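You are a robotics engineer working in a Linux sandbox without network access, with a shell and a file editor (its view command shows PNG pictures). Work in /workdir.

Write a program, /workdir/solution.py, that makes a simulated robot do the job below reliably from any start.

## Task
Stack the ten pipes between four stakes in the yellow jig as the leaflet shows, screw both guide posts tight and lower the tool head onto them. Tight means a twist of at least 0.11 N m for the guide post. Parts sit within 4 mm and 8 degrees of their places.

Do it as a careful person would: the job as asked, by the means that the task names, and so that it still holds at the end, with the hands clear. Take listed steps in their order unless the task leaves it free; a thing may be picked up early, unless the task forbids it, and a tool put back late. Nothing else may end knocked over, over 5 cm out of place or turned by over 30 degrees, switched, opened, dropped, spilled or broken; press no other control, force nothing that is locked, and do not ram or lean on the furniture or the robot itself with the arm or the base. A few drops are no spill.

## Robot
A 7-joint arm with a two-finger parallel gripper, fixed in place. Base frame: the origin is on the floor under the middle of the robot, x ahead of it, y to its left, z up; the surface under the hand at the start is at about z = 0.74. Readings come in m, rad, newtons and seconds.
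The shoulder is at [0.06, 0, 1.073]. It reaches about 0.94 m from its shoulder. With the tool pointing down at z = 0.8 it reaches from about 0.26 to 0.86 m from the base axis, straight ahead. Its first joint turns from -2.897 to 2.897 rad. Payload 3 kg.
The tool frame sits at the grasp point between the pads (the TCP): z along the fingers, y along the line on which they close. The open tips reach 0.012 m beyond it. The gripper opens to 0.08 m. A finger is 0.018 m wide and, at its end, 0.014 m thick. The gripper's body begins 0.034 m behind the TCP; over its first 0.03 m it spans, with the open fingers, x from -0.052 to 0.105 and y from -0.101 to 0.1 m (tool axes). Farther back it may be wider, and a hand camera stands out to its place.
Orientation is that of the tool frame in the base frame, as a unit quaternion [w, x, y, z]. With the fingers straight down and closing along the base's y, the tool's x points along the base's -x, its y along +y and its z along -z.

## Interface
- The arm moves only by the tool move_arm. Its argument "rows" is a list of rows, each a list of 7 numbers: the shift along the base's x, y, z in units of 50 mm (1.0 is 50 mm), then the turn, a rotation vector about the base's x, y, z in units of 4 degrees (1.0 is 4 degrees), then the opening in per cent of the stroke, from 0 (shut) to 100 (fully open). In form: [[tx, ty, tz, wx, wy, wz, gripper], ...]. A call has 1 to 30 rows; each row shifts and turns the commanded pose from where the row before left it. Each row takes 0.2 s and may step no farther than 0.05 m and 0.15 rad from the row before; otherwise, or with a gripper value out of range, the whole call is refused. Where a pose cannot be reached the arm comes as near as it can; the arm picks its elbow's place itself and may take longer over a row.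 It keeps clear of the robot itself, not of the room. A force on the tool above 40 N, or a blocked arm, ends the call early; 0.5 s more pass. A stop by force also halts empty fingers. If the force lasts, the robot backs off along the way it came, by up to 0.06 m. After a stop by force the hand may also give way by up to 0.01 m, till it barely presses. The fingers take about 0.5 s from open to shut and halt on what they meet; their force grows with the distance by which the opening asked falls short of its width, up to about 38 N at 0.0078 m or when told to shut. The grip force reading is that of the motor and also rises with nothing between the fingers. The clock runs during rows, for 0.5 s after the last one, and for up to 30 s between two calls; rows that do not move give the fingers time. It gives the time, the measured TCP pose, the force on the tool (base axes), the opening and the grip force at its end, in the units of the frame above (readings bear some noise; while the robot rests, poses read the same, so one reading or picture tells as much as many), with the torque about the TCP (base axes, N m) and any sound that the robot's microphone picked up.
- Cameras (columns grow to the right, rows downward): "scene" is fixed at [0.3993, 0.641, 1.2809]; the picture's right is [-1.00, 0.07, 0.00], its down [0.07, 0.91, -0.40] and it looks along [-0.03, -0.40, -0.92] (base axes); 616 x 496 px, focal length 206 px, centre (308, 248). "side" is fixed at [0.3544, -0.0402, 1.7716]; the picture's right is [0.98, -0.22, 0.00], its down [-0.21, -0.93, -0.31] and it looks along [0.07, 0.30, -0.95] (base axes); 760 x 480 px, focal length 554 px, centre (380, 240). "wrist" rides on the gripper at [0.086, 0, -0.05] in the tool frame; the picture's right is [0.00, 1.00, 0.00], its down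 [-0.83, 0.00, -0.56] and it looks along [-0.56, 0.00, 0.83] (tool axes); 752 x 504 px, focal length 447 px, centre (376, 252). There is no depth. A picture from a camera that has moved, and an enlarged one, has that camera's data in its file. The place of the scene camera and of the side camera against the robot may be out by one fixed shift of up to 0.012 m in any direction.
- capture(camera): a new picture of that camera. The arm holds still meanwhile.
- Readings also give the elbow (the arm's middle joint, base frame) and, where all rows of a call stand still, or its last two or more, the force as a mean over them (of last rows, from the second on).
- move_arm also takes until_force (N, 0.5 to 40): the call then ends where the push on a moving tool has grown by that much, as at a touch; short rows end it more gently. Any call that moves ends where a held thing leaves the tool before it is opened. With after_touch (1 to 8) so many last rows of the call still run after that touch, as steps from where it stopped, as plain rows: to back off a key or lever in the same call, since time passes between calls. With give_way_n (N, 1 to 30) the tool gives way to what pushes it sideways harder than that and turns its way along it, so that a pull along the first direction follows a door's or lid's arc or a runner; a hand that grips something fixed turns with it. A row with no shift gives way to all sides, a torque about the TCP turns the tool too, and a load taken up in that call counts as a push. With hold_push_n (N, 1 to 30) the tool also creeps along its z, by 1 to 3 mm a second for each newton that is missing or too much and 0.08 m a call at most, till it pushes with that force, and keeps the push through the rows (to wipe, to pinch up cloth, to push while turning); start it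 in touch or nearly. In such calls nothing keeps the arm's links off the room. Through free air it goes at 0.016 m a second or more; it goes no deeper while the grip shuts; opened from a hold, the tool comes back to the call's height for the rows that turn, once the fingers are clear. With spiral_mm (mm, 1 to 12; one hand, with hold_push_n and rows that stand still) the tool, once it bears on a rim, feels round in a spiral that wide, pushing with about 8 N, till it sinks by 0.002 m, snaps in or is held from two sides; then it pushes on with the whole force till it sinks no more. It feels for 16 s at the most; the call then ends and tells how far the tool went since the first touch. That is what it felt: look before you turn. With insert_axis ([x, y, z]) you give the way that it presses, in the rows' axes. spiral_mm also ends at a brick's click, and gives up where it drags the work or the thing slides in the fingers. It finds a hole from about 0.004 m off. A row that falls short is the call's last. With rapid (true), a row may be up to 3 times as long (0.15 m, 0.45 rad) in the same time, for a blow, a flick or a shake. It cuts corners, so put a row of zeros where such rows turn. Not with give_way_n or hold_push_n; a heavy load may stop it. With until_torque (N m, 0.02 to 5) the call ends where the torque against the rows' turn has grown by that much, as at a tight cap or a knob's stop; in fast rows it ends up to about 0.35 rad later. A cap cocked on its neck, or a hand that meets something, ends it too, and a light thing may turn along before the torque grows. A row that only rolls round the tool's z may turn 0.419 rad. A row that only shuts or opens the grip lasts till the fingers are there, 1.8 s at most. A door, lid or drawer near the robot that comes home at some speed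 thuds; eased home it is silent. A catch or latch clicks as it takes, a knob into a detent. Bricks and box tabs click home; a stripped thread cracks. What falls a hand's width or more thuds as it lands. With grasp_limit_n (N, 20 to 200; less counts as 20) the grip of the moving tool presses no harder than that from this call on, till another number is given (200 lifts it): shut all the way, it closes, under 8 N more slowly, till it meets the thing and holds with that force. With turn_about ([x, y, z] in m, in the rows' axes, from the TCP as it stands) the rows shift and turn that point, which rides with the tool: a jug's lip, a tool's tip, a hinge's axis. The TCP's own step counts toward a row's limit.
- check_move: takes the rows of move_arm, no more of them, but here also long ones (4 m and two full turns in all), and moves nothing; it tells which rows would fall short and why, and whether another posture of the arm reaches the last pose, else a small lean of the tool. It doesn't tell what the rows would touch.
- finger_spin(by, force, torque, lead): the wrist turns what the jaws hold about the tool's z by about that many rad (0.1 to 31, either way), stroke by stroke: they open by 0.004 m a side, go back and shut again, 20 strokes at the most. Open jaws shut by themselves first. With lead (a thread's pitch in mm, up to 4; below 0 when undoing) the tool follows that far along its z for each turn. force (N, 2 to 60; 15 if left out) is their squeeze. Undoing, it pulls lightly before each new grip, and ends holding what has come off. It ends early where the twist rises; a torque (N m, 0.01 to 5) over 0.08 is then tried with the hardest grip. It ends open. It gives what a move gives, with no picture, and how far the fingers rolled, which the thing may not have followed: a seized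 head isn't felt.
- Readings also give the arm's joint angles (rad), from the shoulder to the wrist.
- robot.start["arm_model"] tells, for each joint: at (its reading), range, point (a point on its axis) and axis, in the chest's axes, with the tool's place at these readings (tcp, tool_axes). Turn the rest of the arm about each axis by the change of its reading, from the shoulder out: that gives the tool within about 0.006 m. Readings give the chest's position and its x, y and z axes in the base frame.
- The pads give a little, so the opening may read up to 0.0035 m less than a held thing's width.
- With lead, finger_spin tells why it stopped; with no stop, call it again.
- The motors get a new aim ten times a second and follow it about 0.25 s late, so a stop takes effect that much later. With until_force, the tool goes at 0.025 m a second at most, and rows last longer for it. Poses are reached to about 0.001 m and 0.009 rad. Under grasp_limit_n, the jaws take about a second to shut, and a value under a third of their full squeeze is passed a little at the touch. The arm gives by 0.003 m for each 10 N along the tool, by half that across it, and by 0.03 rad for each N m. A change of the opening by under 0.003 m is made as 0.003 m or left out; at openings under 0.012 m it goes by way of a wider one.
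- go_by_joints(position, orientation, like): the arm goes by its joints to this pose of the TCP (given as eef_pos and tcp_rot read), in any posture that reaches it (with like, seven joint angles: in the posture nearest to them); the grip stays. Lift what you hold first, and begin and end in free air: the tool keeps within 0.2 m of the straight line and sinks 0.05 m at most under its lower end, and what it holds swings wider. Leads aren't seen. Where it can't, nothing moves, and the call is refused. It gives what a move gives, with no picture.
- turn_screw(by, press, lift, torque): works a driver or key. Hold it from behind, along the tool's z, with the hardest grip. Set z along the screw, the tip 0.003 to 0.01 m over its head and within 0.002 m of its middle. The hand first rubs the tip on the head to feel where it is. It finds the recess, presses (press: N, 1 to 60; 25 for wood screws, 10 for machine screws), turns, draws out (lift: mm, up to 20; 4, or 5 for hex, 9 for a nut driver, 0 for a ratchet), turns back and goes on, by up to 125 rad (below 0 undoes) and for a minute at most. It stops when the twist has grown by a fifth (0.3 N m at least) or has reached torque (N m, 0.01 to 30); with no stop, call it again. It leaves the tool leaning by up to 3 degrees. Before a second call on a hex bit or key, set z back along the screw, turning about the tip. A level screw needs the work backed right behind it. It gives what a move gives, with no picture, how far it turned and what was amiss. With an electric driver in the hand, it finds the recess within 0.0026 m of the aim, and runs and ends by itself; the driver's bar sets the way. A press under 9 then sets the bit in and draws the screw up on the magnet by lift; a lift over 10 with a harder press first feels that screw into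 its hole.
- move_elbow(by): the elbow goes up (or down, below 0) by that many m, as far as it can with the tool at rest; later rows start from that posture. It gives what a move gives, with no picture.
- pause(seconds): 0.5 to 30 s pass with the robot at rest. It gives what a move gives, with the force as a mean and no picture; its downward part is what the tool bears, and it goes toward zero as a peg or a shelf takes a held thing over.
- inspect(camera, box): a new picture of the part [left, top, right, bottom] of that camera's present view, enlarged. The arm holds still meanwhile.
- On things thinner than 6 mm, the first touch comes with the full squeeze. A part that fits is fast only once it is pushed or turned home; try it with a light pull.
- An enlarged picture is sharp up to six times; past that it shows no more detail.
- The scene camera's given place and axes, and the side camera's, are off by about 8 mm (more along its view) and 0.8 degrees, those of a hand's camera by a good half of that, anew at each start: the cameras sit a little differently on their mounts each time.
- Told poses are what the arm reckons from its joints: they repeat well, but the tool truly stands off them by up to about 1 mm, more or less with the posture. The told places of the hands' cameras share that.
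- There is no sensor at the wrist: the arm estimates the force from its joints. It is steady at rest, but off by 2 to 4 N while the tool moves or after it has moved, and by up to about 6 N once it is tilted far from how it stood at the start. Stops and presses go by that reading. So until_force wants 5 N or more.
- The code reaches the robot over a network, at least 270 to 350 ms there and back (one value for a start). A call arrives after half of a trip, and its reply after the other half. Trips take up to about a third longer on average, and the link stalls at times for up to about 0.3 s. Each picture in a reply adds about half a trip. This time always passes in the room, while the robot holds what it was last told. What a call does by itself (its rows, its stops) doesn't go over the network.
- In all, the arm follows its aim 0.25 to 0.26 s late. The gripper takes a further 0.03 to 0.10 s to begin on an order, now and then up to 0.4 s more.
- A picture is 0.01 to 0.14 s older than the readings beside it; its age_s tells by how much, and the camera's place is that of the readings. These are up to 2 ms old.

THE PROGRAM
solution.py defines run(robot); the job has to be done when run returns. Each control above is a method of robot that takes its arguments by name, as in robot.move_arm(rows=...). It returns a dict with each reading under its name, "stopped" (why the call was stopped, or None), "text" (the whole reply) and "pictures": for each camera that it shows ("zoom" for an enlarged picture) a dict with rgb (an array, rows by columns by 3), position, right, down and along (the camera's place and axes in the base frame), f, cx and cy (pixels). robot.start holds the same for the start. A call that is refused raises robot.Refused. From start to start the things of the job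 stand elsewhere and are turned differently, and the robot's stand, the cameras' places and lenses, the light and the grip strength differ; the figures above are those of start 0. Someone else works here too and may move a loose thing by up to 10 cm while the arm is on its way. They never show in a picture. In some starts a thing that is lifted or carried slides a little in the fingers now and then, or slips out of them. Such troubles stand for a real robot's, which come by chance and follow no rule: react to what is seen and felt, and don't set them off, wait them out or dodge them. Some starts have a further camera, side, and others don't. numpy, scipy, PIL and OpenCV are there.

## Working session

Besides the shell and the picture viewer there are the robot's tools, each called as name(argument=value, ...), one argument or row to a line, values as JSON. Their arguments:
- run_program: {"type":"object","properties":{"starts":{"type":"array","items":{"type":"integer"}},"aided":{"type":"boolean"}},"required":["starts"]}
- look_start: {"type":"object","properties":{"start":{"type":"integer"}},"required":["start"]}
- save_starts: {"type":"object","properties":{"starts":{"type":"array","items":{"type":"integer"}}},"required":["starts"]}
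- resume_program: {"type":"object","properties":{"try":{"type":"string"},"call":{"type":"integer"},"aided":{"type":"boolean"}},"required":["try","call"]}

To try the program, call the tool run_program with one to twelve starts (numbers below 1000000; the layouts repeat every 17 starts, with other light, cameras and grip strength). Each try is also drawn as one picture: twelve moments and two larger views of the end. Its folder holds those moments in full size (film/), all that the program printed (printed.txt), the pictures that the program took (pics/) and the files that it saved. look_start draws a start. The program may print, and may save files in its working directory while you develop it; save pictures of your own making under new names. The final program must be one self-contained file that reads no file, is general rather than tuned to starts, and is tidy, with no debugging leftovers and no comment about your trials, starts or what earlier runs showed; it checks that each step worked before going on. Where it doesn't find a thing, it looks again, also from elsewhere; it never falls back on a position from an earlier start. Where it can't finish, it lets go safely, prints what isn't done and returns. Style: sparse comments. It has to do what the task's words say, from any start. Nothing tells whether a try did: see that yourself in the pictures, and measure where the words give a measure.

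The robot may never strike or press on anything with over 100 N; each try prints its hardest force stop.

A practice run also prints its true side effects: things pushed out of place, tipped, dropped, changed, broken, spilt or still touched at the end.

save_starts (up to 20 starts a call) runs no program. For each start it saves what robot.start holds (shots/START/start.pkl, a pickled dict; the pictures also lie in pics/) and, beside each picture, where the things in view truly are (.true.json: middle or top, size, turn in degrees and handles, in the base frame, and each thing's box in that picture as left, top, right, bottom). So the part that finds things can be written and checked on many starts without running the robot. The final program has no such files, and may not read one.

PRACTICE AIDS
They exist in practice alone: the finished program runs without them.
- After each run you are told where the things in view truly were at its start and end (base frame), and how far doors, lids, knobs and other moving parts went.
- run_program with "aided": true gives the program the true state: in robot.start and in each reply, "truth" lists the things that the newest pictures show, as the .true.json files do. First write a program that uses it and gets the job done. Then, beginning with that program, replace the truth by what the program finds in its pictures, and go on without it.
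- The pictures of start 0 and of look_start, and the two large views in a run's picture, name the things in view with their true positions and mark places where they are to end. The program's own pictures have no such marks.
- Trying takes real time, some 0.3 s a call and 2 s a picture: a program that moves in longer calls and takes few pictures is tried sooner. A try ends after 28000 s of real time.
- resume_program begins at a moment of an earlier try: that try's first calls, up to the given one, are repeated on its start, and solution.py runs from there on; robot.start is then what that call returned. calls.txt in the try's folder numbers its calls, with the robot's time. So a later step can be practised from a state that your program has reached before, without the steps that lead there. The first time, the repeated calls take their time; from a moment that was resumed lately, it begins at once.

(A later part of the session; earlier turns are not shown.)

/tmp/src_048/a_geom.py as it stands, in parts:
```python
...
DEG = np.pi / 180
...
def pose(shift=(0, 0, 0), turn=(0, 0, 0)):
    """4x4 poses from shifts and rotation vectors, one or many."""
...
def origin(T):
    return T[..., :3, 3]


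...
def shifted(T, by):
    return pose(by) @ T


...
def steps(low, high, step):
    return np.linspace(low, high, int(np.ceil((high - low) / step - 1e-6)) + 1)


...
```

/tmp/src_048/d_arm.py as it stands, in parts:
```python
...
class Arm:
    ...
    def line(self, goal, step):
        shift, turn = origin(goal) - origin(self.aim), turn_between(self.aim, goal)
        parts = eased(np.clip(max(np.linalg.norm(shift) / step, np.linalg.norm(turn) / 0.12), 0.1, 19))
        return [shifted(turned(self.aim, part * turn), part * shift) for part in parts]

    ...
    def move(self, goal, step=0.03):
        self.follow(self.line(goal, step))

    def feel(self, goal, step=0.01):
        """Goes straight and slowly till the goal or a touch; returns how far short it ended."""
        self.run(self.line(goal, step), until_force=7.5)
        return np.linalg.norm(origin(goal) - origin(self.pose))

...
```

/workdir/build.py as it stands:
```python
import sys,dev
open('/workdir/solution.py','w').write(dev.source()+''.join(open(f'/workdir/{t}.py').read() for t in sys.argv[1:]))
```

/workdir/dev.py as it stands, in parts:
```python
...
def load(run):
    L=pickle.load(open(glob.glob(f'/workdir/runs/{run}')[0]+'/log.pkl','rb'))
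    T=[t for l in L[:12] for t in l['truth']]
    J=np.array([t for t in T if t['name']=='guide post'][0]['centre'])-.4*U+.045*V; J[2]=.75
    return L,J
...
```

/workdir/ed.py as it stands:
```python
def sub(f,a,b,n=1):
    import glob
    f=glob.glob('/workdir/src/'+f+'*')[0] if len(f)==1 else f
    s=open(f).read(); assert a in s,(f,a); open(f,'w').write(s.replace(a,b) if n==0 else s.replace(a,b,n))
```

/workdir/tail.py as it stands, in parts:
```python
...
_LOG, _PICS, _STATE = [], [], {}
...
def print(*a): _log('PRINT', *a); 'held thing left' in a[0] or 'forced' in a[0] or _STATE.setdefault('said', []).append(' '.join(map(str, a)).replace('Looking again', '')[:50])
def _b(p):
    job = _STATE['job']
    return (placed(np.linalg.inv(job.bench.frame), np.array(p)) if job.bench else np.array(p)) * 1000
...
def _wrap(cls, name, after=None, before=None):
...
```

```bash
cd /workdir && for s in 601 604 607 602; do echo $s; awk '{printf "%s:%s:%.1f ", $1, substr($4,1,2), $2-t; t=$2; if($4=="finger_spin") print ""}' runs/048_start$s/calls.txt | awk '{n=split($0,a," "); if(n>3){s=""; for(i=(n>18?n-18:1);i<=n;i++) s=s" "a[i]; print s}}'; done; grep -B8 -A6 "passed its limit" runs/043_start402/log.txt | cut -c1-260; grep -E "until_force.*z 0.9[23]" runs/049*/log.txt | cut -c1-150
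```

```text
601
 263:ca:0.4 264:mo:1.3 265:mo:3.8 266:mo:1.4 267:mo:1.5 268:mo:4.7 269:mo:4.2 270:ca:0.4 271:mo:1.4 272:mo:3.4 273:mo:1.3 274:mo:2.0 275:mo:1.5 276:ca:0.4 277:mo:1.7 278:ca:0.4 279:mo:1.2 280:mo:3.9 281:fi:69.4
 290:mo:6.1 291:ca:0.3 292:mo:1.3 293:mo:3.8 294:mo:1.3 295:mo:1.4 296:mo:4.5 297:ca:0.4 298:mo:1.6 299:mo:3.0 300:mo:1.3 301:mo:2.1 302:mo:1.5 303:ca:0.4 304:mo:1.6 305:ca:0.5 306:mo:1.2 307:mo:3.9 308:fi:69.5
 322:mo:1.8 323:mo:1.2 324:mo:3.7 325:ca:0.3 326:mo:1.4 327:mo:5.5 328:mo:1.3 329:mo:2.1 330:mo:1.5 331:ca:0.3 332:mo:3.2 333:ca:0.3 334:mo:5.8 335:ca:0.4 336:mo:5.1 337:ca:0.5 338:mo:5.1 339:ca:0.4 340:mo:3.6
604
 265:ca:0.3 266:mo:1.2 267:mo:3.9 268:mo:1.2 269:mo:1.5 270:mo:4.6 271:mo:4.3 272:ca:0.3 273:mo:1.5 274:mo:3.0 275:mo:1.2 276:mo:2.1 277:mo:1.4 278:ca:0.4 279:mo:1.6 280:ca:0.4 281:mo:1.2 282:mo:3.9 283:fi:61.4
 293:mo:6.0 294:ca:0.4 295:mo:1.2 296:mo:3.8 297:mo:1.3 298:mo:1.4 299:mo:4.9 300:ca:0.3 301:mo:1.6 302:mo:2.9 303:mo:1.1 304:mo:2.0 305:mo:1.5 306:ca:0.3 307:mo:2.1 308:ca:0.3 309:mo:1.3 310:mo:3.8 311:fi:60.7
 325:mo:1.8 326:mo:1.2 327:mo:3.7 328:ca:0.3 329:mo:1.3 330:mo:5.6 331:mo:1.3 332:mo:2.0 333:mo:1.5 334:ca:0.3 335:mo:2.9 336:ca:0.4 337:mo:5.6 338:ca:0.4 339:mo:5.0 340:ca:0.3 341:mo:5.1 342:ca:0.3 343:mo:3.4
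607
 287:ca:0.3 288:mo:1.2 289:mo:3.8 290:mo:1.3 291:mo:1.4 292:mo:4.6 293:mo:4.2 294:ca:0.3 295:mo:1.5 296:mo:3.0 297:mo:1.0 298:mo:2.0 299:mo:1.4 300:ca:0.3 301:mo:1.9 302:ca:0.3 303:mo:1.2 304:mo:3.8 305:fi:61.2
 315:mo:6.0 316:ca:0.3 317:mo:1.4 318:mo:3.8 319:mo:1.2 320:mo:1.4 321:mo:6.0 322:ca:0.3 323:mo:1.4 324:mo:2.9 325:mo:1.2 326:mo:2.1 327:mo:1.4 328:ca:0.3 329:mo:2.6 330:ca:0.3 331:mo:1.2 332:mo:3.8 333:fi:60.6
 348:mo:1.2 349:mo:4.0 350:ca:0.3 351:mo:1.3 352:mo:5.2 353:mo:1.3 354:mo:2.0 355:mo:1.4 356:ca:0.4 357:mo:3.0 358:ca:0.3 359:mo:5.8 360:ca:0.3 361:mo:5.0 362:ca:0.3 363:mo:5.0 364:ca:0.3 365:mo:4.4 366:mo:4.0
602
 262:ca:0.3 263:mo:1.2 264:mo:3.9 265:mo:1.3 266:mo:1.4 267:mo:4.6 268:mo:4.1 269:ca:0.4 270:mo:1.4 271:mo:2.9 272:mo:1.0 273:mo:2.0 274:mo:1.5 275:ca:0.3 276:mo:1.6 277:ca:0.3 278:mo:1.2 279:mo:3.9 280:fi:67.5
 289:mo:6.1 290:ca:0.2 291:mo:1.3 292:mo:3.7 293:mo:1.3 294:mo:1.4 295:mo:4.5 296:ca:0.3 297:mo:1.4 298:mo:3.1 299:mo:1.3 300:mo:2.0 301:mo:1.5 302:ca:0.3 303:mo:1.8 304:ca:0.4 305:mo:1.2 306:mo:3.8 307:fi:60.2
 322:mo:1.3 323:mo:3.8 324:ca:0.3 325:mo:1.2 326:mo:5.4 327:mo:1.2 328:mo:2.1 329:mo:1.4 330:ca:0.3 331:mo:3.0 332:ca:0.3 333:mo:5.8 334:ca:0.3 335:mo:5.0 336:ca:0.3 337:mo:5.0 338:ca:0.3 339:mo:4.4 340:mo:4.0
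 688.4    align guide post 1 pic 57 0.31 moved [-0.4 -1.2 -2.7] turn 0.0 err [-0.6 -0.8 -1.2]
 688.4 PLAN guide post 1 0 t 0.0 [400.  47. 180.] tilt 1 yaw 44 span 0.677 -> [124.  -0. 194.] tilt 0 yaw 38 span 0.544 g [ 0.   0.  39.5]
 695.5    align guide post 1 pic 58 0.40 moved [-1.7  1.3 -0. ] turn 0.0 err [523.3  44.2 -10.2]
 700.9    move_arm {'until_force': 7.5} z 0.9200 F [0.7, 0.1, -0.8] Tz 0.29 w 0.0287  
 700.9    feel short 0.6
 702.1    grip 0.0157 34.5 [0.22, 0.86, 0.1, 1.15, -0.1, 1.14, -0.72]
 708.0    inhand guide post pic 59 0.43 n 1 w 0.0157 moved [-1.7  1.9 -0.7] turn 0.2 err [245.7   0.7  54. ]
 708.0    align jig/other 1 pic 59 0.54 moved [-0.1  0.4  0. ] turn 0.0 
 712.8    move_arm {'until_force': 7.5} z 0.9329 F [1.1, 1.3, -3.1] Tz 0.08 w 0.0157 stopped in row 11: the force on the tool passed its limit at 40 N (the readings are from after the stop) ['stops so far: 1, the hardest at 40 N']
 712.8    feel short 6.0
 717.5    align guide post 1 pic 60 0.41 moved [-0.6  0.5  2.6] turn 0.1 err [247.1  -1.2   4.2]
 717.5 TIGHTEN
 719.5    align guide post 1 pic 61 0.43 moved [ 0.1  0.3 -0.1] turn 0.0 err [247.3  -0.9   4.1]
 724.9    move_arm {'until_force': 7.5} z 0.9344 F [0.7, 0.5, 0.4] Tz 0.25 w 0.0275  ['stops so far: 1, the hardest at 40 N']
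 724.9    feel short 0.8
runs/049_start601/log.txt: 552.5    move_arm {'until_force': 7.5} z 0.9209 F [-1.6, 1.0, 0.7] Tz 0.11 w 0.0279  
runs/049_start601/log.txt: 569.2    move_arm {'until_force': 7.5} z 0.9341 F [-0.7, 0.3, -0.4] Tz 0.07 w 0.0158 stopped in row 12: TOUCH 
runs/049_start601/log.txt: 581.5    move_arm {'until_force': 7.5} z 0.9341 F [-0.9, 0.5, 1.9] Tz 0.16 w 0.0277  
runs/049_start601/log.txt: 702.0    move_arm {'until_force': 7.5} z 0.9207 F [-0.3, 0.8, 3.1] Tz 0.1 w 0.0286  
runs/049_start601/log.txt: 714.5    move_arm {'until_force': 7.5} z 0.9336 F [-1.4, -0.4, -0.1] Tz 0.15 w 0.0155 stopped in row 12: TOUCH 
runs/049_start601/log.txt: 726.8    move_arm {'until_force': 7.5} z 0.9339 F [-1.9, -0.1, 0.5] Tz -0.01 w 0.0275  
runs/049_start604/log.txt: 551.0    move_arm {'until_force': 7.5} z 0.9205 F [-1.0, 1.7, 3.2] Tz 0.12 w 0.0281  
runs/049_start604/log.txt: 567.6    move_arm {'until_force': 7.5} z 0.9338 F [-1.3, 2.1, -0.2] Tz 0.21 w 0.0158 stopped in row 12: TOUCH 
runs/049_start604/log.txt: 579.7    move_arm {'until_force': 7.5} z 0.9328 F [1.0, 1.9, 1.6] Tz 0.19 w 0.0277  
runs/049_start604/log.txt: 700.1    move_arm {'until_force': 7.5} z 0.9205 F [-3.0, 2.2, 2.6] Tz 0.02 w 0.0284  
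runs/049_start604/log.txt: 712.6    move_arm {'until_force': 7.5} z 0.9335 F [1.1, 2.0, 0.2] Tz 0.06 w 0.0158 stopped in row 10: TOUCH 
runs/049_start604/log.txt: 725.1    move_arm {'until_force': 7.5} z 0.9345 F [-2.2, 2.3, 2.2] Tz 0.22 w 0.0277  
runs/049_start607/log.txt: 589.3    move_arm {'until_force': 7.5} z 0.9205 F [-0.6, 1.2, 0.3] Tz 0.16 w 0.0281  
runs/049_start607/log.txt: 606.1    move_arm {'until_force': 7.5} z 0.9336 F [1.0, 3.4, -2.6] Tz -0.05 w 0.0158 stopped in row 13: TOUCH 
runs/049_start607/log.txt: 618.3    move_arm {'until_force': 7.5} z 0.9336 F [0.2, 0.0, 1.9] Tz 0.01 w 0.0278  
runs/049_start607/log.txt: 737.7    move_arm {'until_force': 7.5} z 0.9205 F [-0.9, 1.4, 1.1] Tz -0.18 w 0.0286  
runs/049_start607/log.txt: 751.5    move_arm {'until_force': 7.5} z 0.9334 F [0.3, 1.9, -2.0] Tz 0.03 w 0.0154 stopped in row 12: TOUCH 
runs/049_start607/log.txt: 764.7    move_arm {'until_force': 7.5} z 0.9342 F [-1.6, 0.6, 0.6] Tz 0.05 w 0.0274  
```

```bash
cd /workdir && cat > exp_ins.py <<'E'

def run(robot):
    arm = Arm(robot); arm.opening = 0
    print('stops so far' in robot.start['text'], robot.start['eef_pos'], robot.start['width'])
    top = arm.pose; rng = np.random.default_rng(0)
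    for step in (0.003, 0.0015, 0.003, 0.0015):
        out = []
        for i in range(8):
            at = shifted(top, np.r_[rng.normal(0, 0.0004, 2), rng.uniform(0, 0.001)])
            arm.move(at)
            arm.feel(shifted(at, -0.026 * Z), step)
            s = arm.reading['stopped'] or ''
            out.append(('HARD' if 'limit' in s else 't' if s else '-') + '%.0f' % ((arm.pose[2, 3] - 0.93) * 1e4))
            if not arm.run(arm.line(top, 0.006), until_force=15):
                print('caught', arm.reading['stopped'], out); return
        print(step, *out)
E
python build.py exp_ins
```

```text
(no output)
```

resume_program(
  try="048_start601",
  call=271,
)

```text
start 601: the program ran to its end; ended at 572 s after 3 calls; force stops 1, the hardest at 40 N; side effects: guide post is still touched; picture: runs/050_start601/film.png
truly, at the start (base frame, m): short pipe middle [0.204, 0.485, 0.771], turned 45.0 degrees; short pipe middle [0.574, 0.114, 0.771], turned 45.0 degrees; short pipe middle [0.247, 0.532, 0.771], turned 45.0 degrees; short pipe middle [0.616, 0.163, 0.771], turned 45.0 degrees; short pipe middle [0.289, 0.581, 0.771], turned 45.0 degrees; short pipe middle [0.662, 0.208, 0.771], turned 45.0 degrees; short pipe middle [0.337, 0.624, 0.771], turned 45.0 degrees; short pipe middle [0.705, 0.255, 0.771], turned 45.0 degrees; short pipe middle [0.379, 0.671, 0.771], turned 45.0 degrees; short pipe middle [0.757, 0.294, 0.771], turned 45.0 degrees; blue stake middle [0.136, 0.617, 0.783], turned -45.0 degrees; blue stake middle [0.175, 0.656, 0.783], turned -45.0 degrees; blue stake middle [0.214, 0.695, 0.783], turned -45.0 degrees; blue stake middle [0.253, 0.734, 0.783], turned -45.0 degrees; red tool head middle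 [0.395, 0.3, 0.783], turned -48.0 degrees; guide post middle [0.728, 0.078, 0.854], turned -45.0 degrees
truly, at the end (base frame, m): short pipe middle [0.491, 0.379, 0.791], turned -45.0 degrees; short pipe middle [0.519, 0.351, 0.79], turned -45.0 degrees; short pipe middle [0.436, 0.433, 0.791], turned -45.0 degrees; short pipe middle [0.464, 0.406, 0.79], turned -45.0 degrees; short pipe middle [0.477, 0.392, 0.818], turned -45.0 degrees; short pipe middle [0.505, 0.365, 0.818], turned -45.0 degrees; short pipe middle [0.491, 0.378, 0.845], turned -45.0 degrees; short pipe middle [0.449, 0.419, 0.818], turned -45.0 degrees; short pipe middle [0.478, 0.392, 0.873], turned -45.0 degrees; short pipe middle [0.464, 0.406, 0.845], turned -45.0 degrees; blue stake middle [0.568, 0.366, 0.789], turned -60.0 degrees; blue stake middle [0.451, 0.483, 0.789], turned -45.0 degrees; blue stake middle [0.504, 0.302, 0.789], turned -75.0 degrees; blue stake middle [0.387, 0.42, 0.789], turned -75.0 degrees; red tool head middle [0.395, 0.3, 0.783], turned -48.0 degrees; guide post middle [0.39, 0.48, 0.866], turned 13.0 degrees
True [0.3903, 0.4795, 0.9521] 0.0158
caught stopped in row 3: the force on the tool changed by as much as was asked; the commanded pose now lies on the row's line, as far along as the tool got ['t41']
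```

```bash
cd /workdir && for s in 048_start601 048_start604 048_start607; do echo $s; awk '{c=substr($4,1,2); if(c=="ch"){ if(!p) printf "\n%d ", $1; p=1} else {p=0; if(c=="ca") printf "[] "; else printf "%s%.1f ", (c=="mo"?"":c), $2-t}; t=$2}' runs/$s/calls.txt | sed -n 2,18p; echo; done
```

```text
048_start601
23 4.8 4.2 [] 1.2 3.9 1.2 1.7 6.3 [] 1.5 4.7 1.2 2.1 1.5 [] 
40 5.5 [] 1.3 3.9 1.2 1.7 4.9 [] 1.5 4.6 1.3 2.0 1.5 [] 
56 4.1 [] 1.2 3.9 1.3 1.7 3.9 3.8 [] 1.5 4.9 1.2 2.1 1.4 [] 
73 6.0 [] 1.3 3.8 1.3 1.6 5.4 [] 1.4 4.6 1.4 2.0 1.4 [] 
89 4.7 [] 1.4 3.9 1.8 1.2 6.7 [] 1.2 2.6 1.3 2.1 1.5 1.5 [] 
106 6.0 [] 1.2 3.9 1.2 1.2 6.3 [] 1.4 2.5 1.3 2.1 1.5 1.7 [] 
123 6.0 [] 1.3 3.8 1.3 1.3 6.3 [] 1.2 2.5 1.3 2.0 1.6 1.6 [] 
140 6.0 [] 1.2 3.8 1.3 1.2 6.8 [] 1.2 2.3 1.2 2.0 1.5 2.6 [] 
157 6.0 [] 1.2 3.8 1.3 1.3 6.5 [] 1.2 2.5 1.3 2.1 1.5 1.6 [] 
174 6.3 [] 1.3 3.8 1.7 1.3 6.6 [] 1.3 2.9 1.5 2.1 1.5 1.6 [] 
191 6.1 [] 1.2 3.9 1.8 1.3 6.5 [] 1.3 2.5 1.3 2.1 1.5 1.6 [] 
208 6.2 [] 1.4 3.8 1.3 1.2 6.3 [] 1.2 2.8 1.3 2.1 1.5 1.6 [] 
225 6.5 [] 1.5 3.8 1.8 1.2 4.0 3.9 [] 1.2 2.7 1.3 2.0 1.5 1.7 [] 
243 6.2 [] 1.3 3.9 1.9 1.2 6.3 [] 1.3 2.9 1.2 2.0 1.5 1.8 [] 
260 5.2 [] 1.3 3.8 1.4 1.5 4.7 4.2 [] 1.4 3.4 1.3 2.0 1.5 [] 1.7 [] 1.2 3.9 fi69.4 fi12.0 fi11.4 1.5 2.1 1.4 [] 
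288 6.1 [] 1.3 3.8 1.3 1.4 4.5 [] 1.6 3.0 1.3 2.1 1.5 [] 1.6 [] 1.2 3.9 fi69.5 fi12.4 fi11.4 1.5 2.1 1.4 [] 
315 4.5 4.0 [] 1.3 3.8 1.8 1.2 3.7 [] 1.4 5.5 1.3 2.1 1.5 [] 3.2 [] 5.8 [] 5.1 [] 5.1 [] 3.6 
048_start604
24 5.2 4.7 [] 1.3 3.8 1.2 1.7 6.2 [] 1.4 3.1 3.2 1.2 2.1 1.4 [] 
42 5.3 [] 1.3 3.8 1.3 1.6 4.9 [] 1.5 3.1 7.8 1.2 2.0 1.5 [] 
59 4.0 [] 1.2 3.9 1.2 1.6 6.5 [] 1.5 4.6 1.2 2.1 1.4 [] 
75 5.6 [] 1.3 3.8 1.7 1.6 5.1 [] 1.5 4.7 1.2 2.1 1.4 [] 
91 5.6 [] 1.2 3.8 1.3 1.2 6.7 [] 1.3 2.5 1.2 2.1 1.4 1.5 [] 
108 6.0 [] 1.3 3.8 1.7 1.3 6.2 [] 1.2 2.7 1.5 2.0 1.5 1.6 [] 
125 6.1 [] 1.2 3.8 1.3 1.4 6.3 [] 1.2 2.7 1.6 2.0 1.4 1.7 [] 
142 6.0 [] 1.2 3.8 2.0 1.4 3.8 4.0 [] 1.3 2.2 1.3 2.0 1.4 2.7 [] 
160 6.0 [] 1.4 3.8 1.2 1.3 6.5 [] 1.3 2.8 1.2 2.0 1.5 1.7 [] 
177 6.2 [] 1.2 3.8 1.3 1.2 6.5 [] 1.2 2.7 1.6 2.0 1.4 1.7 [] 
194 6.1 [] 1.3 3.8 1.7 1.3 6.5 [] 1.3 2.7 1.2 2.0 1.5 1.6 [] 
211 6.2 [] 1.2 3.8 1.3 1.2 6.3 [] 1.2 2.6 1.2 2.1 1.4 1.5 [] 
228 6.4 [] 1.2 3.8 1.3 1.2 6.3 [] 1.2 2.8 1.6 2.0 1.4 1.7 [] 
245 6.5 [] 1.4 3.8 1.2 1.3 6.5 [] 1.3 2.9 1.2 2.1 1.4 1.5 [] 
262 5.1 [] 1.2 3.9 1.2 1.5 4.6 4.3 [] 1.5 3.0 1.2 2.1 1.4 [] 1.6 [] 1.2 3.9 fi61.4 fi19.2 fi11.2 fi11.3 1.1 2.0 1.5 [] 
291 6.0 [] 1.2 3.8 1.3 1.4 4.9 [] 1.6 2.9 1.1 2.0 1.5 [] 2.1 [] 1.3 3.8 fi60.7 fi19.1 fi11.2 fi11.3 1.1 2.0 1.5 [] 
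319 4.4 [] 1.2 3.8 1.8 1.2 3.7 [] 1.3 5.6 1.3 2.0 1.5 [] 2.9 [] 5.6 [] 5.0 [] 5.1 [] 3.4 
048_start607
23 4.5 4.2 [] 1.3 3.8 1.7 1.2 4.2 [] 1.3 2.6 1.2 2.1 1.4 6.5 [] 5.0 [] 5.1 [] 
45 6.1 5.2 [] 1.2 3.8 1.2 1.7 6.2 [] 1.5 3.0 4.2 1.2 2.1 1.4 [] 
63 5.2 [] 1.2 3.8 1.2 1.8 4.6 [] 1.5 3.0 4.2 1.3 2.0 1.4 [] 
80 3.8 [] 1.2 3.8 1.2 1.7 6.5 [] 1.4 4.7 1.2 2.0 1.5 [] 
96 5.6 [] 1.1 3.8 1.2 1.6 5.1 [] 1.4 2.9 3.2 1.2 2.1 1.4 [] 
113 4.2 [] 1.3 3.7 1.2 1.3 6.7 [] 1.4 2.5 1.2 2.0 1.4 1.7 [] 
130 6.0 [] 1.2 3.8 1.2 1.2 6.3 [] 1.2 2.5 1.2 2.0 1.4 1.6 [] 
147 6.1 [] 1.1 3.8 1.2 1.2 6.3 [] 1.2 2.3 1.3 2.0 1.4 1.6 [] 
164 6.0 [] 1.2 3.7 1.3 1.2 6.8 [] 1.3 2.3 1.2 2.0 1.4 2.7 [] 
181 5.9 [] 1.2 3.8 1.1 1.3 6.4 [] 1.4 2.5 1.2 2.0 1.5 1.6 [] 
198 6.2 [] 1.2 3.8 1.2 1.3 6.4 [] 1.2 2.7 1.3 2.0 1.4 1.6 [] 
215 6.3 [] 1.3 3.9 1.2 1.3 6.7 [] 1.3 2.4 1.2 2.0 1.4 1.7 [] 
232 6.0 [] 1.2 3.7 1.3 1.2 6.3 [] 1.3 2.7 1.2 2.0 1.5 1.6 [] 
249 6.6 [] 1.2 3.8 1.2 1.4 4.1 3.8 [] 1.2 2.5 1.3 2.0 1.4 1.4 [] 
267 6.4 [] 1.2 3.8 1.3 1.2 6.5 [] 1.2 2.6 1.6 2.0 1.5 1.6 [] 
284 5.1 [] 1.2 3.8 1.3 1.4 4.6 4.2 [] 1.5 3.0 1.0 2.0 1.4 [] 1.9 [] 1.2 3.8 fi61.2 fi19.9 fi11.2 fi11.3 1.5 1.9 1.4 [] 
313 6.0 [] 1.4 3.8 1.2 1.4 6.0 [] 1.4 2.9 1.2 2.1 1.4 [] 2.6 [] 1.2 3.8 fi60.6 fi19.7 fi11.2 fi11.4 1.5 2.0 1.4 [] 
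```

```bash
cd /workdir && cat > /tmp/e1.py <<'E'
from ed import sub
sub('d', '''    def feel(self, goal, step=0.01):
        """Goes straight and slowly till the goal or a touch; returns how far short it ended."""
        self.run(self.line(goal, step), until_force=7.5)
        return np.linalg.norm(origin(goal) - origin(self.pose))
''', '''    def feel(self, goal):
        """Goes straight and slowly till the goal or a touch; returns how far short it ended."""
        self.run(self.line(goal, 0.01), until_force=TOUCH)
        return np.linalg.norm(origin(goal) - origin(self.pose))

    def creep(self, goal):
        """Shifts till the goal or a touch, so slowly that steel meets steel without a blow."""
        shift = origin(goal) - origin(self.aim)
        parts = steps(0, 1, max(0.0012 / np.linalg.norm(shift), 1 / 30))[1:]
        self.run(shifted(self.aim, np.outer(parts, shift)), until_force=TOUCH)
''')
sub('d', 'MIDDLE_YAW = 45 * DEG\n', 'MIDDLE_YAW, TOUCH = 45 * DEG, 7.5\n')
sub('f', 'arm.feel(shifted(tool, -(0.008 if spot.depth else 0.005 * spot.touch) * Z), 0.003)', 'arm.creep(shifted(tool, -(0.008 if spot.depth else 0.005 * spot.touch) * Z))')
E
cat ed.py; PYTHONPATH=/workdir python /tmp/e1.py && grep -n "feel(" src/*.py && cat >> tail.py <<'E'
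_wrap(Arm, 'order', lambda r, s, c, **k: r and 'passed its limit' in r and _STATE.setdefault('said', []).append('HARD %s %s %s' % (_STATE['job'].load and _STATE['job'].load.kind.name, [a for a in k if a != 'rows'], _b(origin(s.pose)).round())))
E
timeout 300 python mock.py 0 1 2 | tail -3; python build.py tail
```

```text
def sub(f,a,b,n=1):
    import glob
    f=glob.glob('/workdir/src/'+f+'*')[0] if len(f)==1 else f
    s=open(f).read(); assert a in s,(f,a); open(f,'w').write(s.replace(a,b) if n==0 else s.replace(a,b,n))
src/d_arm.py:131:    def feel(self, goal):
src/f_job.py:172:        if arm.feel(tool) > 0.003:
src/f_job.py:196:            arm.feel(taken)
src/f_job.py:286:        if arm.feel(start) > 0.003:
src/f_job.py:394:                    arm.feel(shifted(arm.aim, (TABLE + 0.02 - arm.aim[2, 3]) * Z))
17 284.40000000000003
layout 2 [0.407  0.3927 0.74  ]
17 283.40000000000003
```

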